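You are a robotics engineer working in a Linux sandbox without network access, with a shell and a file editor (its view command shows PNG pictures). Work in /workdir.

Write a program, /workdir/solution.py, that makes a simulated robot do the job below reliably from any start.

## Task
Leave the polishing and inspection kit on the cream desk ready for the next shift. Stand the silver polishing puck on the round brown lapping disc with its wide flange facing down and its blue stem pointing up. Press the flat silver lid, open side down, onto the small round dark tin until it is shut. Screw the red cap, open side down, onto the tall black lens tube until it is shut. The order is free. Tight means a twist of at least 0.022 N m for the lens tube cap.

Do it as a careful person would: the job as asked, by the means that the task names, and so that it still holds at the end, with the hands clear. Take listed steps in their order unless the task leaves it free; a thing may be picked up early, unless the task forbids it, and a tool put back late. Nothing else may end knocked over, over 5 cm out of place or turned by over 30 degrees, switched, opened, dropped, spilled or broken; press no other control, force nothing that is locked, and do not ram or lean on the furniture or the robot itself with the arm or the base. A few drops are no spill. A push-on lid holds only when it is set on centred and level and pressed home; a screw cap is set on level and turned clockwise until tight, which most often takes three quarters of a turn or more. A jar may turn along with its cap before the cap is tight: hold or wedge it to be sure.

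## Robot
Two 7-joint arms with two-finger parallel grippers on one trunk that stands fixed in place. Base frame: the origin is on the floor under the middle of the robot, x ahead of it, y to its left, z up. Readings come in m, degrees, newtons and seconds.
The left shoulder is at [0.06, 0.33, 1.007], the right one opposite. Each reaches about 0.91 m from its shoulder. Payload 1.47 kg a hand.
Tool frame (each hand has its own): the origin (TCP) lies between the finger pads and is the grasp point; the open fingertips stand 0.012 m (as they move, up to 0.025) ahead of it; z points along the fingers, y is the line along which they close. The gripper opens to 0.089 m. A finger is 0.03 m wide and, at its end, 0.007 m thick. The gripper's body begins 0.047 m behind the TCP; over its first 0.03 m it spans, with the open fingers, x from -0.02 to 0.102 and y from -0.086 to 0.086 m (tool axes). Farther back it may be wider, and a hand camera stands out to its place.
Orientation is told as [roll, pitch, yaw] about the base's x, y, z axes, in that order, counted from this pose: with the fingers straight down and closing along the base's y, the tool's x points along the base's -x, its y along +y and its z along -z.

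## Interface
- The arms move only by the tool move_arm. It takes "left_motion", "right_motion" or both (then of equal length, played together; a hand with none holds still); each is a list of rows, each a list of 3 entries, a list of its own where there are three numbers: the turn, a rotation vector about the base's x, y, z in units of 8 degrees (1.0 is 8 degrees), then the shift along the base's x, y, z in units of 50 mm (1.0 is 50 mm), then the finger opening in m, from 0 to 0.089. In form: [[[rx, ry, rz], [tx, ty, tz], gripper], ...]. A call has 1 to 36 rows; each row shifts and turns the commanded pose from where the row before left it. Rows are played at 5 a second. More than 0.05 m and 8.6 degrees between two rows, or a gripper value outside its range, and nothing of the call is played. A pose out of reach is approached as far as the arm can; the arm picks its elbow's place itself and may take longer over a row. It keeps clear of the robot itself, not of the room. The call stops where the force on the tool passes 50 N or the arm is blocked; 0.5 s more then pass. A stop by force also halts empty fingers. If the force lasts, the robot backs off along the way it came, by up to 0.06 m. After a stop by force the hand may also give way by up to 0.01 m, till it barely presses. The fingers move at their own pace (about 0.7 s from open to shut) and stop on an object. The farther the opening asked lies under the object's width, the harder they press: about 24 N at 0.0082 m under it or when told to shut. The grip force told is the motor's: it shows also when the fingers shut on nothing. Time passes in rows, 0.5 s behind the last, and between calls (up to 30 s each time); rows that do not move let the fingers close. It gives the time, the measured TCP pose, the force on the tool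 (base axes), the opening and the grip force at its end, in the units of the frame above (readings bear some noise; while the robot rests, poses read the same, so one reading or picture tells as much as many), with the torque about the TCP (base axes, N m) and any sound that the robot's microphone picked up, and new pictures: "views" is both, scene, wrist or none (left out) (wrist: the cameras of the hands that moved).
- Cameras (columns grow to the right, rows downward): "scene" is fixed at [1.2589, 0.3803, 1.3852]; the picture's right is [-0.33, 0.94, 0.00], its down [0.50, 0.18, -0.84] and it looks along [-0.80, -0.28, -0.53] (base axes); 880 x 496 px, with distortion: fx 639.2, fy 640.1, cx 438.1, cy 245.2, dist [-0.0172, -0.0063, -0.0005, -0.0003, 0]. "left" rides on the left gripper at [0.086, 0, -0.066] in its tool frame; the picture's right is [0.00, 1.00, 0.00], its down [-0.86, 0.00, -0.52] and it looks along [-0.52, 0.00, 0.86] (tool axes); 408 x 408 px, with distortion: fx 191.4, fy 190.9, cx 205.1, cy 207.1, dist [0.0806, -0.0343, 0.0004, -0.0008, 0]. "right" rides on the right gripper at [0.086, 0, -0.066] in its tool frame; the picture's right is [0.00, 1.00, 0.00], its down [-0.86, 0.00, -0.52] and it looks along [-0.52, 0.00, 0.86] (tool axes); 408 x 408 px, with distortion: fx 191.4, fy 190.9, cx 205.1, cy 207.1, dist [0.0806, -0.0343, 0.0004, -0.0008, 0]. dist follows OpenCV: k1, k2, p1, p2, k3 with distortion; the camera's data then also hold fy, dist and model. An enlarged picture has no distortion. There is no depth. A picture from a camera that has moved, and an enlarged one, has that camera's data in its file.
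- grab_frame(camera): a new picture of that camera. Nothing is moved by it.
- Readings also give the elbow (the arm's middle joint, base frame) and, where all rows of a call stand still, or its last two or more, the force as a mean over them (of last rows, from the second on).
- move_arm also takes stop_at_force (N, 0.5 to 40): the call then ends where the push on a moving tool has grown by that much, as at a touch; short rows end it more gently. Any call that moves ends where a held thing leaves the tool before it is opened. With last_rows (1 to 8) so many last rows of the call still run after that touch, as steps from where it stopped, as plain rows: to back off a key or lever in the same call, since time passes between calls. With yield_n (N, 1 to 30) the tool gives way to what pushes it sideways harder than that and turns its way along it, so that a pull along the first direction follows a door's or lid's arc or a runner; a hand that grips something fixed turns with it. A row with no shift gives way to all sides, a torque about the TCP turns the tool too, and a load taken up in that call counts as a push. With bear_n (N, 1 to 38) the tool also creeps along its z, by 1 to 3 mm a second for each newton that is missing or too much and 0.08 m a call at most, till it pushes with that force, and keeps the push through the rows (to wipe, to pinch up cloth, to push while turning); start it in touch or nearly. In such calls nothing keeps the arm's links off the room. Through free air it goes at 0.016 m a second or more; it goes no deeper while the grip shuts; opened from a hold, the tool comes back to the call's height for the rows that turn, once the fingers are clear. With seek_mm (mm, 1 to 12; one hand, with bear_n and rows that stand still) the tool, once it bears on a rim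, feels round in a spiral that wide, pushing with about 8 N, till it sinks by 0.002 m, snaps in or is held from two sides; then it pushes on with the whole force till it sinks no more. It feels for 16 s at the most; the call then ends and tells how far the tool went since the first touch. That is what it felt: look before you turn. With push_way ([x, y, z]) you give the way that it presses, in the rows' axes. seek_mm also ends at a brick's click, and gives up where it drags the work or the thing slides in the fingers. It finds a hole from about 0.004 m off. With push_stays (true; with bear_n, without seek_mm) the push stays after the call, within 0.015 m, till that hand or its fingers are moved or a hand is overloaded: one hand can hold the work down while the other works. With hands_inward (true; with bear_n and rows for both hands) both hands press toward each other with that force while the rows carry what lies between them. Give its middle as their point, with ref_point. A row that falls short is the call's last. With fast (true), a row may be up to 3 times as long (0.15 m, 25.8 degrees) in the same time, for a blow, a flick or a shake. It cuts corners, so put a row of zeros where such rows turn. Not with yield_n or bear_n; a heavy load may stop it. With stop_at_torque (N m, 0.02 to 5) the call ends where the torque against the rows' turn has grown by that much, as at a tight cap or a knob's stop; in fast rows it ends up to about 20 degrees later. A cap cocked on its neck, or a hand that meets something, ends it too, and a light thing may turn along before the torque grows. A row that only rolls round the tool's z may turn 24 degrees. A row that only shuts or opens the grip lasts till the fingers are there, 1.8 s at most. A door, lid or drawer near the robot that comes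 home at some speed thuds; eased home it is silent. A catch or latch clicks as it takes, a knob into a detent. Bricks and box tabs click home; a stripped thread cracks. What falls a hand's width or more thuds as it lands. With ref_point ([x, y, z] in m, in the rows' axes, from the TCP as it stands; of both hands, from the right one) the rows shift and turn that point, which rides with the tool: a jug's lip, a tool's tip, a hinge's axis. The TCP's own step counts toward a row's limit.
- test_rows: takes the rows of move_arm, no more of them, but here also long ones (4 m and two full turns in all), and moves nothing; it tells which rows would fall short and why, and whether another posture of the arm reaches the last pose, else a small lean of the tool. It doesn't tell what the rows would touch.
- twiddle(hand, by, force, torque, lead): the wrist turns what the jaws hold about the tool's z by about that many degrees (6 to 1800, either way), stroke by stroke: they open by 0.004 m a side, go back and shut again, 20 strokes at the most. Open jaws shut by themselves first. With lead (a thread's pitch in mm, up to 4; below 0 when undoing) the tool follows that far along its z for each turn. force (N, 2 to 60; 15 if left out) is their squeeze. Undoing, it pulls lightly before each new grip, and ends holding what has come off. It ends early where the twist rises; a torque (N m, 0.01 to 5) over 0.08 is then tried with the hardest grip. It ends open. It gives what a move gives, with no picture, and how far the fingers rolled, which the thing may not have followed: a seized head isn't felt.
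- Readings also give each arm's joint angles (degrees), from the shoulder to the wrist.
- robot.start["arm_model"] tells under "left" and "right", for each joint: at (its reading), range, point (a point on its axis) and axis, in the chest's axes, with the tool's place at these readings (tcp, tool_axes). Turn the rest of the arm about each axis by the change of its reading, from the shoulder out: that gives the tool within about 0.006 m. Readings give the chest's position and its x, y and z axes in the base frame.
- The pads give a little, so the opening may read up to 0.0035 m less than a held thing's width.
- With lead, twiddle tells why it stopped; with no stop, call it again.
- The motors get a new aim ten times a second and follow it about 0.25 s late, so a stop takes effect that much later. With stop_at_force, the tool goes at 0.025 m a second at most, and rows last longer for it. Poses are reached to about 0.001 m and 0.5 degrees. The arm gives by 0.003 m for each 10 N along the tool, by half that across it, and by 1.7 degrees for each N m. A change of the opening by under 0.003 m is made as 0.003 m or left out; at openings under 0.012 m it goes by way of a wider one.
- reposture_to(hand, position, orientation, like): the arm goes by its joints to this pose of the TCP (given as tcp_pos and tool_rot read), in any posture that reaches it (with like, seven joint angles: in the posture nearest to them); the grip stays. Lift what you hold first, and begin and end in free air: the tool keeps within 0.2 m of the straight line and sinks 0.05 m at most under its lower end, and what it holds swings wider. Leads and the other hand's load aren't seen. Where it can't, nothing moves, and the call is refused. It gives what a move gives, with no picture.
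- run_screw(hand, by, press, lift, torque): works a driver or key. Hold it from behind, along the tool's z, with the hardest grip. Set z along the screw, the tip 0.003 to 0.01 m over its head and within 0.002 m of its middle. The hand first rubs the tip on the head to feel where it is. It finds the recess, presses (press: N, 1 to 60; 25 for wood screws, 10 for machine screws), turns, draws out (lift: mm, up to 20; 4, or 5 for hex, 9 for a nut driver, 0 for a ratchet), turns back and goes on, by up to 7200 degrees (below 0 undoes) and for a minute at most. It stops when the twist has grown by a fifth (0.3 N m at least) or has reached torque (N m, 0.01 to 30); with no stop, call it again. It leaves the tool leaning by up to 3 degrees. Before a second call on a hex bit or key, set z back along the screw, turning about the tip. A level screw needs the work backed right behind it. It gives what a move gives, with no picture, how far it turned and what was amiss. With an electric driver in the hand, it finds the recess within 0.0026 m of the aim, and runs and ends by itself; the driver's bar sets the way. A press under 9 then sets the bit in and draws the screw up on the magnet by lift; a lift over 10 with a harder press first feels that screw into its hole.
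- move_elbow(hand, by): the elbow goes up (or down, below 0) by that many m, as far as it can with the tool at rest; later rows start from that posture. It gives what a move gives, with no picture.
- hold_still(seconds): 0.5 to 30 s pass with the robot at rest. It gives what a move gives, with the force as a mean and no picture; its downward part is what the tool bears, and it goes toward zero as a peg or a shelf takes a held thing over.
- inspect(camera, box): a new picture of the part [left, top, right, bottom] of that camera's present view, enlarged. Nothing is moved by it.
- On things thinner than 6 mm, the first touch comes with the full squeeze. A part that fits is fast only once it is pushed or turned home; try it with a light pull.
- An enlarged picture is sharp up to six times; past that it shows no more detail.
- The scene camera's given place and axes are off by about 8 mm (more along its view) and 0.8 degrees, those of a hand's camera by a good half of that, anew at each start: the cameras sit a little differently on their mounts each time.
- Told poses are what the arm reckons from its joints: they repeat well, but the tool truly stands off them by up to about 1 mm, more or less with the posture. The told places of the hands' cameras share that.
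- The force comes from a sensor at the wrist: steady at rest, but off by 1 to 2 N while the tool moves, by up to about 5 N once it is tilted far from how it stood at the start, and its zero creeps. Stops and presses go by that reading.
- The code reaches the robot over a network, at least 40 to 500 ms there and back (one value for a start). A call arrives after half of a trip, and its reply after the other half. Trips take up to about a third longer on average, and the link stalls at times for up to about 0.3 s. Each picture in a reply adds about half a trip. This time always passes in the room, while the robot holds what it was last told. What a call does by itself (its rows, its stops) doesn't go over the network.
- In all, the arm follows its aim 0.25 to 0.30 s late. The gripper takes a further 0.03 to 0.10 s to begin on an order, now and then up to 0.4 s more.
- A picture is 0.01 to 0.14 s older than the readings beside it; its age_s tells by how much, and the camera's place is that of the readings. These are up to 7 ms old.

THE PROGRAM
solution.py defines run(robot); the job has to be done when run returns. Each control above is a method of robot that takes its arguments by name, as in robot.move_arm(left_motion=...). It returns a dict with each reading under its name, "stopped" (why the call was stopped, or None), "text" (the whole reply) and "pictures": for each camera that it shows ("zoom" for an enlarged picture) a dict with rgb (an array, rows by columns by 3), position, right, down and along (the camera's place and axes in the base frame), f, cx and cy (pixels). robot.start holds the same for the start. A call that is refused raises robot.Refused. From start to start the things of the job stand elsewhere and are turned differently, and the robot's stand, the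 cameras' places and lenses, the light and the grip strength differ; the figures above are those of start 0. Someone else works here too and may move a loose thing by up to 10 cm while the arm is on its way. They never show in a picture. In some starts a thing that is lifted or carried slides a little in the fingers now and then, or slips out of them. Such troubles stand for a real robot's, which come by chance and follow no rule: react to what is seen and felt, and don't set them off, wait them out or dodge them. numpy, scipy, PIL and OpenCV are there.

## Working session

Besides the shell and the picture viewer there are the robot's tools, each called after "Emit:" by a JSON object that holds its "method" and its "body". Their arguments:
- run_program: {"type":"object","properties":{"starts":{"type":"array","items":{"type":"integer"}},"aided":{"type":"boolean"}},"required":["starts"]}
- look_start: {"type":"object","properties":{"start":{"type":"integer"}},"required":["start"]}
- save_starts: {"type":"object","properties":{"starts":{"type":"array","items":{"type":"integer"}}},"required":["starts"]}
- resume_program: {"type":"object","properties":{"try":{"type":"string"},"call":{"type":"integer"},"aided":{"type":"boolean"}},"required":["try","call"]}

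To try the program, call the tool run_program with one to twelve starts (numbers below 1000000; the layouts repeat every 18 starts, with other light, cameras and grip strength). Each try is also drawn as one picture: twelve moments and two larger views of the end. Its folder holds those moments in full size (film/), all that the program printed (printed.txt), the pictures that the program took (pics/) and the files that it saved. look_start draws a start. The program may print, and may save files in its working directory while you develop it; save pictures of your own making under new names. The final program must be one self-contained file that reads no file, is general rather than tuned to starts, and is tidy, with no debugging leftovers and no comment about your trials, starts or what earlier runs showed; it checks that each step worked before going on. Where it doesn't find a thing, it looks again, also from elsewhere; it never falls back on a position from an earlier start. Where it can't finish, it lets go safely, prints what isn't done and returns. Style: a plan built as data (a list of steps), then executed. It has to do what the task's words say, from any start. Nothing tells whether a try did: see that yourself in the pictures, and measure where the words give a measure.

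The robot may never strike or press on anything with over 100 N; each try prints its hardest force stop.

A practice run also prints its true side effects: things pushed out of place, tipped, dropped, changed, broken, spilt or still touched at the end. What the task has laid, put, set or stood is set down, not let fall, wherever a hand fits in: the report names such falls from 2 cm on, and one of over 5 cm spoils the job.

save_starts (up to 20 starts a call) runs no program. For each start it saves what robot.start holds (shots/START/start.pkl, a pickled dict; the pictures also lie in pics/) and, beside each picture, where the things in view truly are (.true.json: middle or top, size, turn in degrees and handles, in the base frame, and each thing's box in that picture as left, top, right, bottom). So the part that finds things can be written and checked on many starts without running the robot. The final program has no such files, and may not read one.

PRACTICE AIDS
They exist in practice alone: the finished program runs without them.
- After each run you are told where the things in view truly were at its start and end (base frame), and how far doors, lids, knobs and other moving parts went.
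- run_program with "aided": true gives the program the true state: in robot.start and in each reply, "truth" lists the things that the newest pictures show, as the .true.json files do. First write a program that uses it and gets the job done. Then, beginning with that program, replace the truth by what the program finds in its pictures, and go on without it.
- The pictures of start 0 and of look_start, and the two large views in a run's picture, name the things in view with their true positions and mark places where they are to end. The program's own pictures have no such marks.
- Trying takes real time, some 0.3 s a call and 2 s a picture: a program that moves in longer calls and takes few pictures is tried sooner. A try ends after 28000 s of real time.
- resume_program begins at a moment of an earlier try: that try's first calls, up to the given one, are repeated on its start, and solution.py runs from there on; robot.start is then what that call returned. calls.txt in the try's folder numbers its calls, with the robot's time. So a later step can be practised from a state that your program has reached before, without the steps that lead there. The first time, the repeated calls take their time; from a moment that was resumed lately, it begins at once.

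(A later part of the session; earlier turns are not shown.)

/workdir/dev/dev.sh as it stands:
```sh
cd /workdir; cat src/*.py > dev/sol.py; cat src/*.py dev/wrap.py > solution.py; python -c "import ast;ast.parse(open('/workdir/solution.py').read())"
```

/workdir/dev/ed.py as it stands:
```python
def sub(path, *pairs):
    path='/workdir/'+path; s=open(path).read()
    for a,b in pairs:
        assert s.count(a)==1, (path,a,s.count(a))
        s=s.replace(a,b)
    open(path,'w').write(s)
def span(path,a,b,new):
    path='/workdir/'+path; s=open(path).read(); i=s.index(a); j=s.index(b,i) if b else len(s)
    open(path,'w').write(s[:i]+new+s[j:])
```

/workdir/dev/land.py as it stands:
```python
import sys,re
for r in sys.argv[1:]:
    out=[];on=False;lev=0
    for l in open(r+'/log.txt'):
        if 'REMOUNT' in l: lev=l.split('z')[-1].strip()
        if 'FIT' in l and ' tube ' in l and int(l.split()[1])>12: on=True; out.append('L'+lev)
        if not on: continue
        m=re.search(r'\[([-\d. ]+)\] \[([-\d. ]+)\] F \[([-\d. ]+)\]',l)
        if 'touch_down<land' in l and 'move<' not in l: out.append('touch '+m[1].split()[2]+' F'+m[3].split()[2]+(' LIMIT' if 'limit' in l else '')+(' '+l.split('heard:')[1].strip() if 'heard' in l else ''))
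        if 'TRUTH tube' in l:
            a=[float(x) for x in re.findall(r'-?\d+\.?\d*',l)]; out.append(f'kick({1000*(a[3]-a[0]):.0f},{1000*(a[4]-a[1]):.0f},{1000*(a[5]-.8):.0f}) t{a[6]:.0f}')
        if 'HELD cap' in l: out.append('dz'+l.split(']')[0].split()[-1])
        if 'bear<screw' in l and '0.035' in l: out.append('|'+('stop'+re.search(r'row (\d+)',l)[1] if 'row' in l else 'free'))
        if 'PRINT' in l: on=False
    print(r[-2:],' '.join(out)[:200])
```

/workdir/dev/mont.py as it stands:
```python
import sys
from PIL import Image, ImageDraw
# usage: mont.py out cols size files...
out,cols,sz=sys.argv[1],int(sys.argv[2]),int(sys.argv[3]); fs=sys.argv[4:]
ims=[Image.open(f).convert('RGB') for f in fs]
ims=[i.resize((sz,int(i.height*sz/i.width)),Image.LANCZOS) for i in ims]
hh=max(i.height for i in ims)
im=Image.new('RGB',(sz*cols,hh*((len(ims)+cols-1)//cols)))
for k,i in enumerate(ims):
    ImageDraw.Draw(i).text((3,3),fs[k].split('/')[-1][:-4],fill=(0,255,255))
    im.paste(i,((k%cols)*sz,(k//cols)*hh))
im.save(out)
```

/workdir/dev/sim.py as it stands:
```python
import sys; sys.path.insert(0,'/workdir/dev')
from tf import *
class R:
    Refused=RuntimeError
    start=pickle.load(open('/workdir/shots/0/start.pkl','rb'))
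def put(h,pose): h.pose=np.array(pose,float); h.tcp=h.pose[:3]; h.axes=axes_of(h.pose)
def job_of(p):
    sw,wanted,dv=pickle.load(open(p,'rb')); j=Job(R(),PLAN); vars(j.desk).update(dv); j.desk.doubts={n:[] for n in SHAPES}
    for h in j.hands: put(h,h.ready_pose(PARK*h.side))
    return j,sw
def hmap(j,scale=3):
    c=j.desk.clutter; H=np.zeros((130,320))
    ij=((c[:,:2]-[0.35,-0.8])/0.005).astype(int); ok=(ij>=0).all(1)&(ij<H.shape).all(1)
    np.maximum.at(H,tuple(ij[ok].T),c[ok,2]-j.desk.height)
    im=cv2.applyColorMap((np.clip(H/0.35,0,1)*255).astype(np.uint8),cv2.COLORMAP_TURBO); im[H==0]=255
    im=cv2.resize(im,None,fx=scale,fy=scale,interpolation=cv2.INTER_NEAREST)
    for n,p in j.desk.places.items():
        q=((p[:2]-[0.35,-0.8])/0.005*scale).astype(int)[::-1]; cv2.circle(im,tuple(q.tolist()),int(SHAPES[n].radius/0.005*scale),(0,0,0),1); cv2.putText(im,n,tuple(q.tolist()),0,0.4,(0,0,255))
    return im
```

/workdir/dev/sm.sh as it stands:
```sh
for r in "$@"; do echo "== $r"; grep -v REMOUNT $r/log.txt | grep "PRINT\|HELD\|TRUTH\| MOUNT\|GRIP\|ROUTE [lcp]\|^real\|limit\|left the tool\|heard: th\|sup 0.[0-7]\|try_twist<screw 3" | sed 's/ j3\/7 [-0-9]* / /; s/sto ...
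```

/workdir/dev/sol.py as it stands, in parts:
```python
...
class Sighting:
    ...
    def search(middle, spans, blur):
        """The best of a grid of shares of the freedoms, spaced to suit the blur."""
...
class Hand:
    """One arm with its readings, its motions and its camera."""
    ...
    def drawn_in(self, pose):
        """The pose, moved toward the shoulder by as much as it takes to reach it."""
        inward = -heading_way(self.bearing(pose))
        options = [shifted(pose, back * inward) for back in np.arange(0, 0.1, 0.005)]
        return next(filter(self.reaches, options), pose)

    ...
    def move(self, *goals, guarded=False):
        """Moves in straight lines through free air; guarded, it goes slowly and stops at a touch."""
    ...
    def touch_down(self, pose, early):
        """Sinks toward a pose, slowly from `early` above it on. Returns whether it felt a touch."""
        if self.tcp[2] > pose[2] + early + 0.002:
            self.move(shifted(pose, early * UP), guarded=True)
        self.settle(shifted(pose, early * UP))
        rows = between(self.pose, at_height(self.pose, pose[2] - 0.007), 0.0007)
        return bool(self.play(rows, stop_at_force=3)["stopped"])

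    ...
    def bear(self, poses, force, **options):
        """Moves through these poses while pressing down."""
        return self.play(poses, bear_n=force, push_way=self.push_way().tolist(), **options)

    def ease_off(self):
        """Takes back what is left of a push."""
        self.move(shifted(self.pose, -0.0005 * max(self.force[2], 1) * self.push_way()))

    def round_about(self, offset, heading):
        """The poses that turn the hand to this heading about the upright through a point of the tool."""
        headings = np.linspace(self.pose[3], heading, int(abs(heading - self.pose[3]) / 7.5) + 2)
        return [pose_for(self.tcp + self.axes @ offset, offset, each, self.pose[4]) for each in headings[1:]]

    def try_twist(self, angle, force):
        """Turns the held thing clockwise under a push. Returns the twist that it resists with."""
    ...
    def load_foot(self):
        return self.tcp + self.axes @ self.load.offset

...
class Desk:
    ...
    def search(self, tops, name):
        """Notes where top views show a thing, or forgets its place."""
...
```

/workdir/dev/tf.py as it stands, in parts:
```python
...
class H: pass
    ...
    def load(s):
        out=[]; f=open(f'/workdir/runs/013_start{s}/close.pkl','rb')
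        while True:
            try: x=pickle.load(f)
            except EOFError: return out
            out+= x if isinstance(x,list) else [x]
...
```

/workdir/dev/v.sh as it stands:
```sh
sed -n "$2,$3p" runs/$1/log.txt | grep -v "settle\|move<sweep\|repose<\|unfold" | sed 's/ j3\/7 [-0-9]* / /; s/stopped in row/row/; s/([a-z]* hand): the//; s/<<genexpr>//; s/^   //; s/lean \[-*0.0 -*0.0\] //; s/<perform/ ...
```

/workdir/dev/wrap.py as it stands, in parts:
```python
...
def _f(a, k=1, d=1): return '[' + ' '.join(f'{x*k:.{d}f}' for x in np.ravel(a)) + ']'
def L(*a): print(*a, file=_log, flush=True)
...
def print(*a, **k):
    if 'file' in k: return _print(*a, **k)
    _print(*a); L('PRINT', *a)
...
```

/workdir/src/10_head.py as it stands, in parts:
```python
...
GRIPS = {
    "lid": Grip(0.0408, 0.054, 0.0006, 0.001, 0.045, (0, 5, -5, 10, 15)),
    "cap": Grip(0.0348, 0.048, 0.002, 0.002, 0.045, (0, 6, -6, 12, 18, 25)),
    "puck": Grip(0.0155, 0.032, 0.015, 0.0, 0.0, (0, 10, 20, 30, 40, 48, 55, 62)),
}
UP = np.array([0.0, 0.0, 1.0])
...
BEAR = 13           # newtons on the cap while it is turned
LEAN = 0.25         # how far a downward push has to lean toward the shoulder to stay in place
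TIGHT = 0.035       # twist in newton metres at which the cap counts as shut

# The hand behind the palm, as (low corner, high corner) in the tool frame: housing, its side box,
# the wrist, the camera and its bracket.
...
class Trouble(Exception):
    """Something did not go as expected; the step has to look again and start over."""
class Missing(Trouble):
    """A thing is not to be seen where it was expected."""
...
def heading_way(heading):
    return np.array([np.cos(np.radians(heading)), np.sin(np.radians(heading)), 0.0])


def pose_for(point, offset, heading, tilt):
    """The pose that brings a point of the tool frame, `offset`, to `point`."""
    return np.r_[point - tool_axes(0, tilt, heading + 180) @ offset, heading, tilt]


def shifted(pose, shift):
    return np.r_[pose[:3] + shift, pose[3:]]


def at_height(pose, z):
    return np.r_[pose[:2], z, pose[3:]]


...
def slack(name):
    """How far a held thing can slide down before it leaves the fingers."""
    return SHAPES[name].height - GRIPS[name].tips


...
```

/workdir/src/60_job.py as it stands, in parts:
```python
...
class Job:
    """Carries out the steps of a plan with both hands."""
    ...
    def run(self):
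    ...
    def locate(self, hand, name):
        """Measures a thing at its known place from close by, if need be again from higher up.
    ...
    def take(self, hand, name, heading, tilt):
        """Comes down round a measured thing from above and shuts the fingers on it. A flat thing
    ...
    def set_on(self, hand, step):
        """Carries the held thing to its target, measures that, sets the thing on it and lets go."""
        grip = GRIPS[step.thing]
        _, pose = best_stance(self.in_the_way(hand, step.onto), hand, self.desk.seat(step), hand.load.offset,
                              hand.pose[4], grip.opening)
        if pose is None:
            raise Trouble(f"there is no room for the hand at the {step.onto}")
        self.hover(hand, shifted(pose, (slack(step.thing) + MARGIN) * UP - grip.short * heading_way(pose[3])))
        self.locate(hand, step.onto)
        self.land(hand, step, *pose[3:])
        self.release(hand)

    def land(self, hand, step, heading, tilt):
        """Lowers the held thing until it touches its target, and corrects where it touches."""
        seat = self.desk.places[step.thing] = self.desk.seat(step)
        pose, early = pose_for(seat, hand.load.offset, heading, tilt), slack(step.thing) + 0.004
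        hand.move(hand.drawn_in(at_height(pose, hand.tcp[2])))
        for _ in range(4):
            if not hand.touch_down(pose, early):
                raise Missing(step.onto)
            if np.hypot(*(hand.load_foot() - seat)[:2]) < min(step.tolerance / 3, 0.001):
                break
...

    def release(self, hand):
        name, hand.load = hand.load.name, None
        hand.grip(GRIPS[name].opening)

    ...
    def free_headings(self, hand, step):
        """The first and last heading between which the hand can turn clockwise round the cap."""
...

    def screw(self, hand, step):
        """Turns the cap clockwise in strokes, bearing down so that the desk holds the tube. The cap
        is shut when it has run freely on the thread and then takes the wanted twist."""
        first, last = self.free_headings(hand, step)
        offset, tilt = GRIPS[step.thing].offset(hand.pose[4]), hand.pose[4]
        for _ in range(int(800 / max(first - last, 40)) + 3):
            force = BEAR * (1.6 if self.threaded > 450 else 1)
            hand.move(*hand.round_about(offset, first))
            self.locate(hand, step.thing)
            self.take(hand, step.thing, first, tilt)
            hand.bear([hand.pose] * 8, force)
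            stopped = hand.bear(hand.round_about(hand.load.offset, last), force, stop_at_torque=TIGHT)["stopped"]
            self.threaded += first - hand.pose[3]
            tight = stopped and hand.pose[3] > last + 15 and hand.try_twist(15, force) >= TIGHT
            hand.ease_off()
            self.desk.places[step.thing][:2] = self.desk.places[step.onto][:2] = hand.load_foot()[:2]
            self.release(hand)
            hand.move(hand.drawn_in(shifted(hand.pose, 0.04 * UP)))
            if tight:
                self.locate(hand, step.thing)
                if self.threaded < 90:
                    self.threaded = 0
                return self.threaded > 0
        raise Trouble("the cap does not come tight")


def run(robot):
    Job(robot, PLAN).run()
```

```bash
cd /workdir && cat > dev/land2.py <<'E'
import sys,re,numpy as np
for r in sys.argv[1:]:
    out=[];tgt=None;held=None
    for l in open(r+'/log.txt'):
        m=re.match(r'\s+FIT \d+ (\w+) \[([-\d. ]+)\]',l)
        if m: fit=(m[1],np.array(m[2].split(),float))
        m=re.search(r'\[([-\d. ]+)\] \[([-\d. ]+)\] F \[([-\d. ]+)\]',l)
        if not m: continue
        p=np.array(m[1].split(),float); rot=np.array(m[2].split(),float)
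        if 'touch_down<land' in l and 'move<' not in l and fit[0]=='tube':
            e=lambda q:'(%.1f,%.1f)'%tuple((q-fit[1])[:2])
            out.append(f'{e(last)}>{e(p)}'+(f' pitch{rot[1]:.0f}' if abs(rot[1])>1 else ''))
        last=p
    print(r[-2:],' '.join(out[:3]),end='; ')
E
python dev/land2.py runs/020_start* runs/024_start*; echo; for r in runs/024_start*; do awk '/PRINT/{exit} /[lr] touch_down<land/{n++} END{printf n" "}' $r/log.txt; done; echo; n=$(grep -n "limit\|passe" runs/020_start36/log.txt | head -1 | cut -d: -f1); sh dev/v.sh 020_start36 $((n-16)) $((n+2)) 170 | grep "land\|bear\|FIT\|HELD"
```

```text
20 (-0.4,0.3)>(0.5,0.7); 22 (0.5,0.1)>(0.6,0.3); 36 (-0.2,0.1)>(-0.0,-0.4) (-0.0,0.0)>(-0.1,0.9) (-0.0,-0.6)>(0.6,-0.8); 39 (-0.4,-0.3)>(-0.4,-0.2); 42 (0.0,-0.5)>(0.4,0.1); 44 (1.1,-0.0)>(1.2,-0.2); 46 (0.3,0.4)>(0.1,-0.2); 47 (0.0,0.1)>(-0.3,0.4); 48 (0.3,0.3)>(0.5,0.2); 49 (0.2,-0.2)>(0.2,-0.1); 51 (0.4,0.4)>(0.2,0.5); 53 (0.5,-0.3)>(0.5,-0.3); 55 (0.3,0.4)>(0.3,0.1); 56 (-0.9,0.2)>(-0.1,-0.2); 57 (0.1,0.6)>(0.1,0.6); 58 (-0.5,-0.1)>(-0.2,-0.2); 59 (-2.4,-0.6)>(-2.6,-0.3) pitch-6; 61 (0.1,-0.0)>(0.4,0.3); 63 (-0.2,0.1)>(0.2,-0.1); 65 (0.1,0.2)>(0.9,-0.6); 66 (-0.1,0.2)>(0.3,0.2); 68 (-0.3,0.1)>(-0.3,0.1); 70 (-0.6,0.3)>(-0.7,0.7) (0.3,-0.1)>(-0.2,-0.4) (-2.3,-1.4)>(-1.8,-1.0) pitch-7; 72 (-0.6,-0.5)>(-0.5,-0.8); 
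1 1 1 1 1  1 1 1 1 1 1 sed: invalid option -- '1'
Usage: sed [OPTION]... {script-only-if-no-other-script} [input-file]...

  -n, --quiet, --silent
                 suppress automatic printing of pattern space
      --debug
                 annotate program execution
  -e script, --expression=script
                 add the script to the commands to be executed
  -f script-file, --file=script-file
                 add the contents of script-file to the commands to be executed
  --follow-symlinks
                 follow symlinks when processing in place
  -i[SUFFIX], --in-place[=SUFFIX]
                 edit files in place (makes backup if SUFFIX supplied)
  -l N, --line-length=N
                 specify the desired line-wrap length for the 'l' command
  --posix
                 disable all GNU extensions.
  -E, -r, --regexp-extended
                 use extended regular expressions in the script
                 (for portability use POSIX -E).
  -s, --separate
                 consider files as separate rather than as a single,
                 continuous long stream.
      --sandbox
                 operate in sandbox mode (disable e/r/w commands).
  -u, --unbuffered
                 load minimal amounts of data from the input files and flush
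                 the output buffers more often
  -z, --null-data
                 separate lines by NUL characters
      --help     display this help and exit
      --version  output version information and exit

If no -e, --expression, -f, or --file option is given, then the first
non-option argument is taken as the sed script to interpret.  All
remaining arguments are names of input files; if no input files are
specified, then the standard input is read.

GNU sed home page: <https://www.gnu.org/software/sed/>.
General help using GNU software: <https://www.gnu.org/gethelp/>.
```

```bash
cd /workdir && n=$(grep -n "FIT .* tube" runs/020_start36/log.txt | head -1 | cut -d: -f1); sh dev/v.sh 020_start36 $((n-12)) $((n+26)) 190 | grep "land\|bear<\|FIT\|HELD\|grip<take" | head -18; sh dev/sm.sh runs/024_start56 runs/024_start57 runs/024_start68 runs/024_start72 runs/024_start55 | sed 's/FIT[^|]*|//g; s/z7[0-9.]*|//g'
```

```text
155 278s r grip<take 2 [515.8 -349.4 776.3] [-0.1 0.0 37.7] F [-0.1 0.6 0.3] Tz 0.0 g 34.8 28.1 142 
HELD cap [1.6 0.1 -0.3] tilt 1
FIT 18 tube [600.73 -352.11 751.23] d [0.2 -2.3 1.0] sup 0.99 true [0.599, -0.352] 0.75 0
158 286s r move<land<set_on 3 [601.5 -352.2 900.1] [-0.2 0.0 178.2] F [0.7 0.2 0.1] Tz 0.0 g 34.8 2 
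159 287s r move<touch_down<land 2 5 [600.5 -352.0 890.8] [-0.2 0.0 177.7] F [0.2 0.4 0.3] Tz 0.01 g 34.8 2 
HELD cap [1.4 0.7 1.8] tilt 0
160 292s r touch_down<land<set_on 28 3 [600.7 -352.5 877.7] [0.3 0.0 177.7] F [0.1 0.3 0.3] Tz 0.0 g 34.8 3 row 21  force on the t
FIT 19 cap [603.39 -352.32 853.29] d [2.7 -0.2 1.1] sup 1.00 true [0.602, -0.352] 0.852 0
FIT 20 cap [602.64 -351.80 853.61] d [-0.8 0.5 1.4] sup 1.00 true [0.602, -0.352] 0.852 0
169 308s r grip<take<screw 2 [603.0 -351.3 877.2] [-0.3 0.3 -26.9] F [0.2 0.5 0.1] Tz 0.01 g 34.8 27.6 -148 
HELD cap [0.2 -0.5 -0.5] tilt 0
170 310s r bear<screw 8 13 [602.7 -351.5 875.9] [0.3 -0.4 -26.9] F [-0.4 0.5 12.8] Tz -0.01 g 34.8 -148 
171 311s r bear<screw 36 13 0.035 [603.4 -351.7 875.8] [0.0 -0.6 -30.1] F [0.3 0.2 0.3] Tz 0.0 g 34.8 -145 row 2  torque grew by 
172 313s r bear<try_twist<screw 8 13 [603.9 -351.7 875.7] [0.1 -1.2 -30.2] F [-1.2 -0.1 13.8] Tz 0.0 g 34.8 -145 
173 315s r bear<try_twist<screw 3 13 [604.7 -354.0 875.7] [0.2 -1.3 -45.1] F [0.8 -2.3 13.8] Tz 0.04 g 34.8 -130 
FIT 21 cap [605.15 -351.63 851.28] d [0.3 1.8 -0.9] sup 1.00 true [0.604, -0.353] 0.85 0
== runs/024_start56
GRIP lid right [10.1 0.0] room 36.7|HELD lid [-0.4 -0.2 -0.1]|GRIP lid right [21.7 0.0] room 8.1|DONE press|GRIP cap right [-5.9 0.0] room 25.7|HELD cap [0.7 -0.2 -0.2]|TRUTH tube [0.598, -0.381, 0.8] [0.599, -0.376, 0.801] tilt 4|TRUTH tube [0.599, -0.376, 0.801] [0.599, -0.374, 0.8]|TRUTH cap [0.598, -0.38, 0.86] [0.599, -0.374, 0.859]|GRIP cap right [-5.3 0.0] room 10.7|HELD cap [-1.7 -0.5 1.5] tilt 1|HELD cap [-2.3 0.2 -0.6]|TWIST 0.04|DONE screw|GRIP puck right [-9.6 40.0] room 15.7|ROUTE puck +0 via (0)|HELD puck [18.9 -34.3 -44.9]|TROUBLE stand: the puck slipped out of the fingers|GRIP puck left [-21.3 20.0] room 40.0|HELD puck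 [0.5 -0.2 -0.2]|GRIP puck left [-20.4 0.0] room 36.0|DONE stand|real 1195 cpu 70|
== runs/024_start57
GRIP lid right [13.4 0.0] room 33.5|ROUTE lid +0 via (0)|HELD lid [-0.5 -0.3 0.2]|GRIP lid right [47.9 0.0] room 8.0|DONE press|GRIP cap right [-8.2 0.0] room 40.0|HELD cap [-1.3 0.6 0.4]|GRIP cap right [32.6 0.0] room 10.6|HELD cap [0.8 0.1 0.3]|HELD cap [0.2 0.2 -0.7]|TWIST 0.05|HELD cap [0.1 -0.5 -1.7]|TWIST 0.08|DONE screw|GRIP puck left [5.4 30.0] room 20.4|HELD puck [40.0 -1.9 -43.8]|TROUBLE stand: the puck slipped out of the fingers|GRIP puck left [-17.0 20.0] room 40.0|HELD puck [-0.6 0.7 0.1]|GRIP puck left [-20.8 0.0] room 36.0|DONE stand|real 1203 cpu 63|
== runs/024_start68
GRIP lid left [-36.5 0.0] room 32.2|HELD lid [-0.0 -0.8 -0.2]|GRIP lid left [-28.8 0.0] room 7.9|DONE press|GRIP cap right [10.8 0.0] room 40.0|HELD cap [-2.6 -0.3 -0.2]|GRIP cap right [0.1 0.0] room 10.6|HELD cap [1.0 0.4 0.2]|HELD cap [0.5 0.4 -0.6]|TWIST 0.07|DONE screw|GRIP puck left [-32.9 0.0] room 21.2|TRUTH puck [0.586, 0.3, 0.771] [0.574, 0.233, 0.771]|TROUBLE stand: the puck is not where it was expected|GRIP puck left [-10.3 0.0] room 26.4|HELD puck [-1.2 -0.6 -0.1]|GRIP puck left [-14.9 0.0] room 36.1|DONE stand|real 1137 cpu 69|
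== runs/024_start72
GRIP lid left [-46.9 0.0] room 40.0|HELD lid [-0.2 -0.0 -0.6]|GRIP lid left [-24.6 0.0] room 8.0|DONE press|GRIP cap right [-142.3 0.0] room 17.4|HELD cap [1.0 -0.7 -0.5]|GRIP cap right [-2.3 0.0] room 10.6|HELD cap [0.3 0.1 -0.2]|HELD cap [0.4 0.6 -0.8]|TWIST 0.02|HELD cap [0.0 0.0 -1.9]|TWIST 0.06|DONE screw|GRIP puck left [-63.2 0.0] room 27.7|TRUTH puck [0.727, 0.172, 0.771] [0.754, 0.122, 0.771]|TRUTH puck [0.755, 0.12, 0.772] [0.772, 0.087, 0.771]|TROUBLE stand: the puck is not where it was expected|GRIP puck left [-18.7 20.0] room 31.9|ROUTE puck +20  (1)|HELD puck [-1.0 -0.1 -0.4]|GRIP puck left [-18.4 0.0] room 36.0|DONE stand|real 1281 cpu 68|
== runs/024_start55
GRIP lid right [-74.2 0.0] room 21.7|HELD lid [-1.1 0.2 -0.8]|GRIP lid right [20.7 0.0] room 8.0|DONE press|GRIP cap right [-1.7 0.0] room 40.0|HELD cap [0.6 -0.1 0.2]|GRIP cap right [20.6 0.0] room 10.7|HELD cap [-1.1 0.0 1.3] tilt 1|HELD cap [-1.0 0.5 -1.0]|TWIST 0.01|DONE screw|GRIP puck left [-14.3 10.0] room 40.0|ROUTE puck +20  (1)|HELD puck [-0.3 0.4 -0.2]|GRIP puck left [-20.1 0.0] room 36.0|DONE stand|real 1212 cpu 53|
```

```bash
cd /workdir && for s in 55 72 61; do grep "try_twist\|0.035" runs/024_start$s/log.txt | tail -n +3 | sed 's/ j3.*row/ row/; s/ j3.*//' | cut -c1-130; echo; done
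```

```text
187 416s r bear<screw<perform 36 13 0.035 [529.5 -154.5 876.7] [0.4 -0.2 -45.9] F [0.0 0.5 0.4] Tz -0.01 g 34.7 row 7: torque grew
188 418s r bear<try_twist<screw 8 13 [530.0 -153.4 876.7] [0.1 -0.5 -45.9] F [-1.5 0.4 13.1] Tz -0.03 g 34.7
189 420s r bear<try_twist<screw 3 13 [531.2 -153.7 876.5] [0.4 -0.4 -60.8] F [0.3 0.9 14.3] Tz 0.01 g 34.7

182 347s r bear<screw<perform 36 13 0.035 [600.9 -351.1 877.0] [0.3 -0.7 -78.4] F [0.1 -0.2 0.3] Tz -0.02 g 34.8 row 9: torque gre
183 349s r bear<try_twist<screw 8 13 [601.5 -351.1 877.0] [0.3 -0.9 -78.4] F [-2.6 -0.3 14.5] Tz -0.01 g 34.8
184 350s r bear<try_twist<screw 3 13 [602.9 -351.5 876.9] [0.5 -0.7 -93.4] F [2.1 -1.0 12.4] Tz 0.02 g 34.8
194 365s r bear<screw<perform 36 13 0.035 [602.8 -350.2 876.6] [0.1 -0.5 -29.6] F [0.3 -0.1 0.2] Tz -0.02 g 34.4 row 2: torque gre
195 368s r bear<try_twist<screw 8 13 [603.3 -350.2 876.5] [0.2 -1.0 -29.7] F [-2.4 -0.3 13.0] Tz -0.02 g 34.4
196 369s r bear<try_twist<screw 3 13 [605.1 -350.2 876.4] [0.2 -1.1 -44.4] F [1.2 0.2 13.0] Tz 0.06 g 34.4

205 469s r bear<screw<perform 36 13 0.035 [541.8 -48.4 876.5] [0.4 -0.4 -46.6] F [0.0 0.3 0.0] Tz -0.01 g 34.8 row 8: torque grew 
206 472s r bear<try_twist<screw 8 13 [541.9 -48.0 876.4] [0.5 -0.6 -46.6] F [-1.8 -1.3 13.6] Tz -0.02 g 34.8
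207 474s r bear<try_twist<screw 3 13 [543.4 -47.1 876.3] [0.3 -0.6 -61.4] F [1.0 1.2 12.1] Tz 0.03 g 34.8
```

```bash
cd /workdir && python - <<'E'
import sys; sys.path.insert(0,'dev')
from ed import sub, span
span('src/60_job.py','        self.locate(hand, step.onto)\n        self.land','    def release(self','''        self.locate(hand, step.onto)
        self.land(hand, step, *pose[3:])
        self.release(hand)

    def land(self, hand, step, heading, tilt):
        """Brings the held thing over its seat and lowers it until it touches."""
        seat = self.desk.places[step.thing] = self.desk.seat(step)
        pose = pose_for(seat, hand.load.offset, heading, tilt)
        hand.move(hand.drawn_in(at_height(pose, hand.tcp[2])))
        if not hand.touch_down(pose, slack(step.thing) + 0.004):
            raise Missing(step.onto)

''')
span('src/60_job.py','    def screw(self','def run(robot)','''    def screw(self, hand, step):
        """Turns the cap clockwise in strokes, bearing down so that the desk holds the tube. The cap
        is shut when it has run freely on the thread and then takes the wanted twist; one that binds
        at once has missed the thread."""
        first, last = self.free_headings(hand, step)
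        offset, tilt = GRIPS[step.thing].offset(hand.pose[4]), hand.pose[4]
        for _ in range(int(800 / max(first - last, 40)) + 3):
            force = BEAR * (1.6 if self.threaded > 450 else 1)
            hand.move(*hand.round_about(offset, first))
            self.locate(hand, step.thing)
            self.take(hand, step.thing, first, tilt)
            hand.bear([hand.pose] * 8, force)
            binds = hand.bear(hand.round_about(hand.load.offset, last), force, stop_at_torque=TIGHT)["stopped"]
            self.threaded += first - hand.pose[3]
            missed = binds and self.threaded < FREE_RUN
            tight = binds and not missed and hand.pose[3] > last + 15 and hand.try_twist(15, force) >= TIGHT
            hand.ease_off()
            self.desk.places[step.thing][:2] = self.desk.places[step.onto][:2] = hand.load_foot()[:2]
            self.release(hand)
            hand.move(hand.drawn_in(shifted(hand.pose, 0.04 * UP)))
            if missed or tight:
                self.threaded *= not missed
                self.locate(hand, step.thing)
                return tight
        raise Trouble("the cap does not come tight")


''')
sub('src/10_head.py',("TIGHT = 0.035       # twist in newton metres at which the cap counts as shut\n","TIGHT = 0.035       # twist in newton metres at which the cap counts as shut\nFREE_RUN = 90       # least turn that a cap on its thread makes before it binds\n"))
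E
cat > dev/fault1.py <<'E'
_loc = Job.locate; _B = {'tube': [7, 3.5, 2], 'tin': [3.5, 2]}; _rng = np.random.default_rng(int(_tm.time()))
def _l(s, hand, name):
    p = _loc(s, hand, name)
    if hand.load and _B.get(name):
        b = _B[name].pop(0) / 1000 * heading_way(_rng.uniform(0, 360)); L('PRINT bias', name, _f(b[:2], 1000)); p += b
    return p
Job.locate = _l
_be = Hand.bear
def _b(s, poses, force, **o):
    if 'stop_at_torque' in o and not _B['tube'] and not _S.get('fj'):
        r = _be(s, poses[:3], force, **o)
        if not r['stopped']: _S['fj'] = 1; L('PRINT false jam'); r = dict(r, stopped='x')
        return r
    return _be(s, poses, force, **o)
Hand.bear = _b
E
sh dev/dev.sh; cat dev/fault1.py >> solution.py
```

```text
(no output)
```

Emit:
{"method": "run_program", "body": {"starts": [70,59,56,72], "aided": true}}

```text
start 70: the program ran to its end; ended at 538 s after 301 calls; force stops 0; side effects: none; picture: runs/028_start70/film.png
truly, at the start (base frame, m): polishing puck middle [0.753, 0.151, 0.771], turned -35.0 degrees; lapping disc middle [0.635, 0.129, 0.752], turned -5.0 degrees; gel tin middle [0.627, -0.006, 0.758], turned 171.0 degrees; extra long lens tube middle [0.544, -0.163, 0.8], turned -109.0 degrees; spare lamp supply current dial middle [0.444, 0.863, 0.848], turned to 0.0 degrees (shut 0.0, open 180.0); spare amplifier middle [0.62, 0.89, 1.03], turned -108.0 degrees; mounted lens middle [0.6, 0.503, 0.756], turned -90.0 degrees; spare lamp supply middle [0.62, 0.89, 0.85], turned -108.0 degrees; lens tube cap middle [0.57, -0.28, 0.756], turned -90.0 degrees; stereo microscope power button middle [0.633, 0.433, 0.778], slid to -0.0 (shut 0.0, open 0.002); gel tin lid middle [0.58, -0.1,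 0.752], turned -90.0 degrees; lens case middle [0.655, -0.371, 0.761], turned -90.0 degrees; microscope head middle [0.762, 0.363, 1.02], slid to 0.0238 (shut 0.0, open 0.024); parts box middle [0.672, -0.492, 0.8], turned -96.0 degrees
truly, at the end (base frame, m): polishing puck middle [0.636, 0.129, 0.775], turned -40.0 degrees; lapping disc middle [0.635, 0.129, 0.752], turned -5.0 degrees; gel tin middle [0.624, -0.007, 0.758], turned 170.0 degrees; extra long lens tube middle [0.543, -0.159, 0.8], turned -133.0 degrees; mounted lens middle [0.6, 0.503, 0.756], turned -90.0 degrees; microscope head middle [0.762, 0.363, 1.02], slid to 0.0238 (shut 0.0, open 0.024); parts box middle [0.672, -0.492, 0.8], turned -96.0 degrees; microscope zoom knob middle [0.786, 0.41, 1.01], turned to 0.0 degrees (shut 0.0, open 120.0); lens case middle [0.655, -0.371, 0.761], turned -90.0 degrees; lens tube cap middle [0.543, -0.159, 0.856], turned -101.0 degrees
truly, parts that move: spare lamp supply current dial turns from 0 (shut) to 180 (open) degrees: 0 at the start, 0 to 0 on the way, 0 at the end; stereo microscope power button slides from 0 (shut) to 2 (open) mm: -0 at the start, -0 to -0 on the way, -0 at the end; microscope head slides from 0 (shut) to 24 (open) mm: 23.8 at the start, 23.8 to 23.8 on the way, 23.8 at the end; microscope zoom knob turns from 0 (shut) to 120 (open) degrees: 0 at the start, 0 to 0 on the way, 0 at the end; microscope focus knob turns from 0 (shut) to 300 (open) degrees: 297.5 at the start, 297.5 to 297.5 on the way, 297.5 at the end
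done: press the lid onto the tin
done: screw the cap onto the lens tube
done: stand the puck on the lapping disc

start 59: the program ran to its end; ended at 578 s after 308 calls; force stops 0; side effects: none; picture: runs/028_start59/film.png
truly, at the start (base frame, m): polishing puck middle [0.699, 0.179, 0.771], turned 76.0 degrees; lapping disc middle [0.569, 0.187, 0.752], turned 92.0 degrees; gel tin middle [0.562, 0.07, 0.758], turned -73.0 degrees; extra long lens tube middle [0.57, -0.186, 0.8], turned -76.0 degrees; spare amplifier middle [0.62, 0.89, 1.03], turned -108.0 degrees; lens tube cap middle [0.57, -0.251, 0.756], turned -90.0 degrees; spare lamp supply current dial middle [0.444, 0.863, 0.848], turned to 0.0 degrees (shut 0.0, open 180.0); gel tin lid middle [0.58, -0.071, 0.752], turned -90.0 degrees; spare piezo box middle [0.62, 0.97, 1.15], turned -108.0 degrees; spare lamp supply middle [0.62, 0.89, 0.85], turned -108.0 degrees; lens case middle [0.655, -0.342, 0.761], turned -90.0 degrees; mounted lens middle [0.6, 0.503, 0.756], turned -90.0 degrees; stereo microscope power button middle [0.633, 0.433, 0.778], slid to -0.0 (shut 0.0, open 0.002); microscope head middle [0.762, 0.363, 1.02], slid to 0.0238 (shut 0.0, open 0.024); parts box middle [0.672, -0.463, 0.8], turned -96.0 degrees
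truly, at the end (base frame, m): polishing puck middle [0.568, 0.187, 0.775], turned 107.0 degrees; lapping disc middle [0.569, 0.187, 0.752], turned 92.0 degrees; gel tin middle [0.563, 0.071, 0.758], turned -73.0 degrees; extra long lens tube middle [0.568, -0.188, 0.8], turned -84.0 degrees; mounted lens middle [0.6, 0.503, 0.756], turned -90.0 degrees; microscope head middle [0.762, 0.363, 1.02], slid to 0.0238 (shut 0.0, open 0.024); parts box middle [0.672, -0.463, 0.8], turned -96.0 degrees; microscope zoom knob middle [0.786, 0.41, 1.01], turned to 0.0 degrees (shut 0.0, open 120.0); lens tube cap middle [0.568, -0.188, 0.856], turned -26.0 degrees; lens case middle [0.655, -0.342, 0.761], turned -90.0 degrees
truly, parts that move: spare lamp supply current dial turns from 0 (shut) to 180 (open) degrees: 0 at the start, 0 to 0 on the way, 0 at the end; stereo microscope power button slides from 0 (shut) to 2 (open) mm: -0 at the start, -0 to -0 on the way, -0 at the end; microscope head slides from 0 (shut) to 24 (open) mm: 23.8 at the start, 23.8 to 23.8 on the way, 23.8 at the end; microscope zoom knob turns from 0 (shut) to 120 (open) degrees: 0 at the start, 0 to 0 on the way, 0 at the end; microscope focus knob turns from 0 (shut) to 300 (open) degrees: 297.5 at the start, 297.5 to 297.5 on the way, 297.5 at the end
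done: press the lid onto the tin
done: screw the cap onto the lens tube
trouble while trying to stand the puck on the lapping disc: the puck is not where it was expected
done: stand the puck on the lapping disc

start 56: the program ran to its end; ended at 662 s after 385 calls; force stops 0; side effects: none; picture: runs/028_start56/film.png
truly, at the start (base frame, m): polishing puck middle [0.849, -0.042, 0.771], turned -38.0 degrees; lapping disc middle [0.702, 0.092, 0.752], turned 6.0 degrees; gel tin middle [0.652, -0.096, 0.758], turned 34.0 degrees; extra long lens tube middle [0.598, -0.381, 0.8], turned 85.0 degrees; lens tube cap middle [0.691, -0.4, 0.756], turned -90.0 degrees; gel tin lid middle [0.701, -0.22, 0.752], turned -90.0 degrees
truly, at the end (base frame, m): polishing puck middle [0.702, 0.093, 0.775], turned -37.0 degrees; lapping disc middle [0.702, 0.092, 0.752], turned 6.0 degrees; gel tin middle [0.652, -0.091, 0.758], turned 33.0 degrees; extra long lens tube middle [0.589, -0.377, 0.8], turned 83.0 degrees; lens tube cap middle [0.589, -0.377, 0.856], turned -99.0 degrees; mounted lens middle [0.65, 0.453, 0.756], turned -90.0 degrees; spare lamp supply current dial middle [0.494, 0.813, 0.848], turned to 0.0 degrees (shut 0.0, open 180.0); spare amplifier middle [0.67, 0.84, 1.03], turned -108.0 degrees; microscope head middle [0.812, 0.313, 1.02], slid to 0.0238 (shut 0.0, open 0.024)
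truly, parts that move: microscope head slides from 0 (shut) to 24 (open) mm: 23.8 at the start, 23.8 to 23.8 on the way, 23.8 at the end; stereo microscope power button slides from 0 (shut) to 2 (open) mm: -0 at the start, -0 to -0 on the way, -0 at the end; microscope zoom knob turns from 0 (shut) to 120 (open) degrees: 0 at the start, 0 to 0 on the way, 0 at the end; spare lamp supply current dial turns from 0 (shut) to 180 (open) degrees: 0 at the start, 0 to 0 on the way, 0 at the end; microscope focus knob turns from 0 (shut) to 300 (open) degrees: 297.5 at the start, 297.5 to 297.5 on the way, 297.5 at the end
trouble while trying to press the lid onto the tin: the lid slipped out of the fingers
done: screw the cap onto the lens tube
trouble while trying to stand the puck on the lapping disc: the puck slipped out of the fingers
done: press the lid onto the tin
done: stand the puck on the lapping disc

start 72: the program ran to its end; ended at 963 s after 554 calls; force stops 0; side effects: polishing puck was let fall 4 cm into its place; picture: runs/028_start72/film.png
truly, at the start (base frame, m): polishing puck middle [0.727, 0.172, 0.771], turned 160.0 degrees; lapping disc middle [0.556, 0.165, 0.752], turned 98.0 degrees; gel tin middle [0.657, 0.057, 0.758], turned -41.0 degrees; extra long lens tube middle [0.599, -0.352, 0.8], turned -142.0 degrees; lens tube cap middle [0.515, -0.35, 0.756], turned -90.0 degrees; gel tin lid middle [0.525, -0.17, 0.752], turned -90.0 degrees; mounted lens middle [0.6, 0.503, 0.756], turned -90.0 degrees; lens case middle [0.6, -0.441, 0.761], turned -90.0 degrees; stereo microscope power button middle [0.633, 0.433, 0.778], slid to -0.0 (shut 0.0, open 0.002); spare lamp supply current dial middle [0.444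, 0.863, 0.848], turned to 0.0 degrees (shut 0.0, open 180.0); microscope head middle [0.762, 0.363, 1.02], slid to 0.0238 (shut 0.0, open 0.024); parts box middle [0.705, -0.15, 0.775], turned -90.0 degrees; microscope zoom knob middle [0.786, 0.41, 1.01], turned to 0.0 degrees (shut 0.0, open 120.0); spare amplifier middle [0.62, 0.89, 1.03], turned -108.0 degrees; parts box middle [0.617, -0.562, 0.8], turned -96.0 degrees
truly, at the end (base frame, m): polishing puck middle [0.627, 0.17, 0.774], turned 164.0 degrees; lapping disc middle [0.556, 0.165, 0.752], turned 98.0 degrees; gel tin middle [0.656, 0.058, 0.758], turned -41.0 degrees; extra long lens tube middle [0.597, -0.35, 0.8], turned -157.0 degrees; lens tube cap middle [0.597, -0.35, 0.856], turned 36.0 degrees; parts box middle [0.617, -0.562, 0.8], turned -96.0 degrees; lens case middle [0.6, -0.441, 0.761], turned -90.0 degrees; mounted lens middle [0.6, 0.503, 0.756], turned -90.0 degrees; microscope head middle [0.762, 0.363, 1.02], slid to 0.0238 (shut 0.0, open 0.024); microscope zoom knob middle [0.786, 0.41, 1.01], turned to 0.0 degrees (shut 0.0, open 120.0)
truly, parts that move: stereo microscope power button slides from 0 (shut) to 2 (open) mm: -0 at the start, -0 to -0 on the way, -0 at the end; spare lamp supply current dial turns from 0 (shut) to 180 (open) degrees: 0 at the start, 0 to 0 on the way, 0 at the end; microscope head slides from 0 (shut) to 24 (open) mm: 23.8 at the start, 23.8 to 23.8 on the way, 23.8 at the end; microscope zoom knob turns from 0 (shut) to 120 (open) degrees: 0 at the start, 0 to 0 on the way, 0 at the end; microscope focus knob turns from 0 (shut) to 300 (open) degrees: 297.5 at the start, 297.5 to 297.5 on the way, 297.5 at the end
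done: press the lid onto the tin
done: screw the cap onto the lens tube
trouble while trying to stand the puck on the lapping disc: the puck slipped out of the fingers
trouble while trying to stand the puck on the lapping disc: the puck is not where it was expected
trouble while trying to stand the puck on the lapping disc: the puck is not where it was expected
trouble while trying to stand the puck on the lapping disc: the puck is not where it was expected
trouble while trying to stand the puck on the lapping disc: the puck is not where it was expected
trouble while trying to stand the puck on the lapping disc: the puck is not where it was expected
trouble while trying to stand the puck on the lapping disc: the puck was not found
trouble while trying to stand the puck on the lapping disc: the puck was not found
not done: stand the puck on the lapping disc
```

```bash
cd /workdir && n=$(grep -n "GRIP puck" runs/028_start72/log.txt | head -1 | cut -d: -f1); tail -n +$n runs/028_start72/log.txt | grep "FIT\|HELD\|TRUTH\|ROUTE p\|DIGEST\|left the\|left tool\|GRIP" | sed "s/'lid.*'puck/'puck/; s/DIGEST.*'puck/DIGEST puck/" | cut -c1-140; python dev/land.py runs/028*; cd runs/028_start72; python ../../dev/mont.py /tmp/m.png 4 300 $(ls fit*_puck.jpg | tail -n 12 | head -4)
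```

```text
   GRIP puck left [-33.2 0.0] bearing -13 room 26.8 1.3s
   FIT 30 puck [727.97 171.44 750.92] d [3.0 -2.6 0.8] sup 0.88 true [0.727, 0.172] 0.75 0
   HELD puck [46.7 19.9 -42.9] tilt 8
255 481s l move<go<hover 13 [576.5 166.8 833.2] [-0.5 0.4 160.1] F [0.0 -0.4 0.2] Tz -0.02 g 0.0 j3/7 -1 -2 row 12: held thing left tool
   DIGEST puck': '[627 171] e[0 1]'}
   GRIP puck left [-15.6 0.0] bearing -16 room 11.4 1.3s
   FIT 31 puck [624.28 169.49 752.13] d [-2.9 -1.9 2.0] sup 0.56 true [0.627, 0.17] 0.749 8
   FIT 32 puck [623.98 169.25 752.13] d [-3.2 -2.1 2.0] sup 0.53 true [0.627, 0.17] 0.749 8
   DIGEST puck': '[628 171] e[1 1]'}
   GRIP puck left [-15.6 0.0] bearing -16 room 11.4 1.4s
   FIT 33 puck [624.44 169.52 752.13] d [-3.2 -1.5 2.0] sup 0.54 true [0.627, 0.17] 0.749 8
   FIT 34 puck [624.22 169.53 752.13] d [-3.5 -1.5 2.0] sup 0.56 true [0.627, 0.17] 0.749 8
   DIGEST puck': '[627 171] e[0 1]'}
   GRIP puck left [-15.6 0.0] bearing -16 room 11.4 1.4s
   FIT 35 puck [624.06 169.34 752.13] d [-3.4 -1.9 2.0] sup 0.54 true [0.627, 0.17] 0.749 8
   FIT 36 puck [624.23 169.26 752.13] d [-3.2 -2.0 2.0] sup 0.56 true [0.627, 0.17] 0.749 8
   DIGEST puck': '[627 171] e[0 1]'}
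   GRIP puck left [-15.6 0.0] bearing -16 room 11.4 1.4s
   FIT 37 puck [624.29 169.33 752.13] d [-2.9 -2.0 2.0] sup 0.54 true [0.627, 0.17] 0.749 8
   FIT 38 puck [624.18 169.46 752.13] d [-3.0 -1.9 2.0] sup 0.53 true [0.627, 0.17] 0.749 8
   DIGEST puck': '[856 -325] e[229 -495]'}
   GRIP puck right [0.3 20.0] bearing 0 room 11.7 0.9s
   FIT 39 puck [846.48 -337.50 750.13] d [-9.7 -12.0 0.0] sup 0.04 true [0.627, 0.17] 0.749 8
   FIT 40 puck [867.11 -345.47 750.20] d [10.9 -20.0 0.1] sup 0.10 true [0.627, 0.17] 0.749 8
   DIGEST 15s desk 0.7501 20967 {'lid': '[657 58] e[1 -0]', 'tin': '[657 59] e[1 1]', 'cap': '[599 -348] e[2 2]', 'tube': '[599 -350] e[2 -0
   DIGEST 14s desk 0.7501 20514 {'lid': '[657 58] e[1 -0]', 'tin': '[657 59] e[1 1]', 'cap': '[599 -348] e[2 2]', 'tube': '[599 -350] e[2 -0
56 L750.1 L750.1
59 L750.0 L750.0
70 L750.6 L750.6
72 L750.1 L750.1
```

View /tmp/m.png

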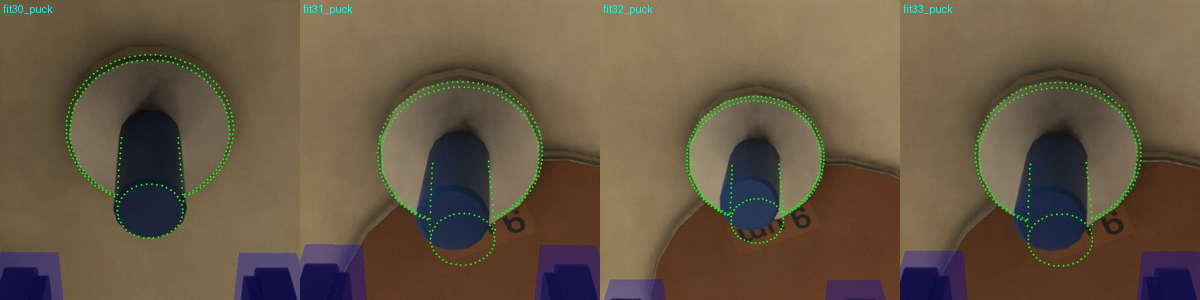

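```bash
cd /workdir && for s in 70 56; do n=$(grep -n "bias tube" runs/028_start$s/log.txt | head -1 | cut -d: -f1); tail -n +$((n-1)) runs/028_start$s/log.txt | awk '/done: screw/{exit} {print}' | grep "FIT.*tube\|PRINT\|TRUTH\|0.035\|r touch_down<land\|limit\|heard" | sed 's/ j3.*row/ row/; s/ j3.*//; s/^[0-9]* [0-9]*s r //; s/<[a-z_]*<[a-z_]* / /; s/\] \[[-0-9. ]*\] F.*g 3[0-9.]*/]/; s/force on the tool changed.*//; s/the force.*//;s/torque grew.*//; s/^ *//' | cut -c1-100 | tr '\n' '|'; echo; echo; done; cat dev/t7.py
```

```text
FIT 24 tube [545.42 -161.53 751.43] d [1.0 0.6 0.9] sup 1.00 true [0.544, -0.163] 0.75 0|PRINT bias tube [-6.7 1.9]|touch_down 29 3 [539.0 -159.9 876.5] row 25: force changed |bear 36 13 0.035 [538.4 -158.6 876.5] row 2: |FIT 28 tube [545.15 -160.91 751.24] d [6.6 -2.3 0.7] sup 1.00 true [0.544, -0.163] 0.75 0|PRINT bias tube [-3.5 -0.1]|touch_down 29 3 [542.3 -160.8 879.3] row 19: force changed |bear 36 13 0.035 [542.0 -160.6 875.5]|bear 6 13 0.035 [542.0 -160.4 875.3]|bear 36 13 0.035 [542.6 -156.9 876.1] row 9: |

FIT 21 tube [598.14 -379.80 751.31] d [1.2 0.5 1.3] sup 0.99 true [0.598, -0.381] 0.75 0|PRINT bias tube [-6.7 1.9]|touch_down 29 3 [591.4 -377.6 876.6] row 26: force changed |bear 36 13 0.035 [590.7 -376.2 876.2] row 2: |FIT 25 tube [598.11 -379.49 751.38] d [6.8 -3.0 1.3] sup 0.98 true [0.598, -0.381] 0.75 0|PRINT bias tube [-3.5 -0.1]|TRUTH tube [0.598, -0.381, 0.8] [0.593, -0.378, 0.801] tilt 5|touch_down 29 3 [595.6 -380.3 880.4] row 15: force changed |TRUTH tube [0.593, -0.378, 0.801] [0.588, -0.377, 0.8] tilt 1|TRUTH cap [0.597, -0.38, 0.86] [0.587, -0.377, 0.859] tilt 1|bear 36 13 0.035 [587.9 -377.9 874.5]|bear 6 13 0.035 [586.8 -376.5 874.2]|bear 36 13 0.035 [587.7 -373.0 876.5] row 7: |

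import sys; sys.path.insert(0,'/workdir/dev')
from sim import *
import re
LOG=[]
def play(s,poses,**k):
    bad=[p for p in poses if not s.reaches(p)]
    if bad and bad[0][0]>0.55: LOG.append('UNREACH')
    put(s,poses[-1]); return {'stopped':None}
Hand.play=play; Hand.repose=put
def grip(s,o): s.opening=s.gap=o
Hand.grip=grip
_rt=sol.route
def route(o,h,g,low,fr):
    t=time.time(); w=_rt(o,h,g,low,fr)
    if h.load and (w[0][2]>low+0.001 or len(w)>3 or g[2]>0): LOG.append(f"z{1000*(w[0][2]+(h.axes@h.load.offset)[2]-0.75):.0f}"+['','via','DETOUR'][len(w)-3]+(f'({time.time()-t:.0f}s)' if time.time()-t>2 else ''))
    return w
sol.route=route
def trial(j,step):
    LOG.clear()
    for h in j.hands: put(h,h.ready_pose(PARK*h.side)); h.load=None
    try:
        h,pose=j.choose_grip(step); g=GRIPS[step.thing]; h.grip(g.opening); LOG.append(f'{h.name[0]}{pose[4]:.0f}')
        j.hover(h,shifted(pose,HOVER*UP)); up=h.tcp[2]-pose[2]-HOVER
        if up>0.005: LOG.append(f'hov+{up*1000:.0f}')
        put(h,pose); h.gap=g.width; h.opening=0; h.load=Load(step.thing,g.offset(pose[4]),pose)
        _,p=best_stance(j.in_the_way(h,step.onto),h,j.desk.seat(step),h.load.offset,h.pose[4],g.opening)
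        j.hover(h,shifted(p,(slack(step.thing)+MARGIN)*UP-g.short*heading_way(p[3])))
    except Trouble as e: LOG.append('FAIL '+str(e)[:12])
    return ','.join(LOG)
if __name__=='__main__':
  rng=np.random.default_rng(int(sys.argv[1]))
  for r in sorted(glob.glob('/workdir/runs/020_*')+['/workdir/runs/'+n for n in '019_start23 019_start25 019_start27 019_start32 016_start1'.split()]):
    k=[l for l in open(r+'/log.txt') if 'DIGEST' in l or 'GRIP' in l]; n=next(i for i,l in enumerate(k) if 'GRIP' in l)
    j,_=job_of(f'{r}/digest{n}.pkl'); out=[trial(j,s) for s in PLAN] if sys.argv[1]=='0' else []
    home=j.desk.places['puck'].copy(); obs=j.desk.obstacles('puck')
    for i in range(0 if sys.argv[1]=='0' else 5):
        while True:
            p=home+rng.uniform(0.05,0.1)*heading_way(rng.uniform(0,360))
            if np.hypot(*(obs-p)[:,:2].T).min()>0.04 and np.hypot(*(j.desk.places['disc']-p)[:2])>0.09 and p[0]>0.53: break
        j.desk.places['puck']=p; t=trial(j,PLAN[2]); out.append((f(p[:2],1000,0) if 'FAIL' in t or 'UNR' in t or 'DET' in t else '')+t)
    print(r[-7:],' | '.join(out),flush=True)
```

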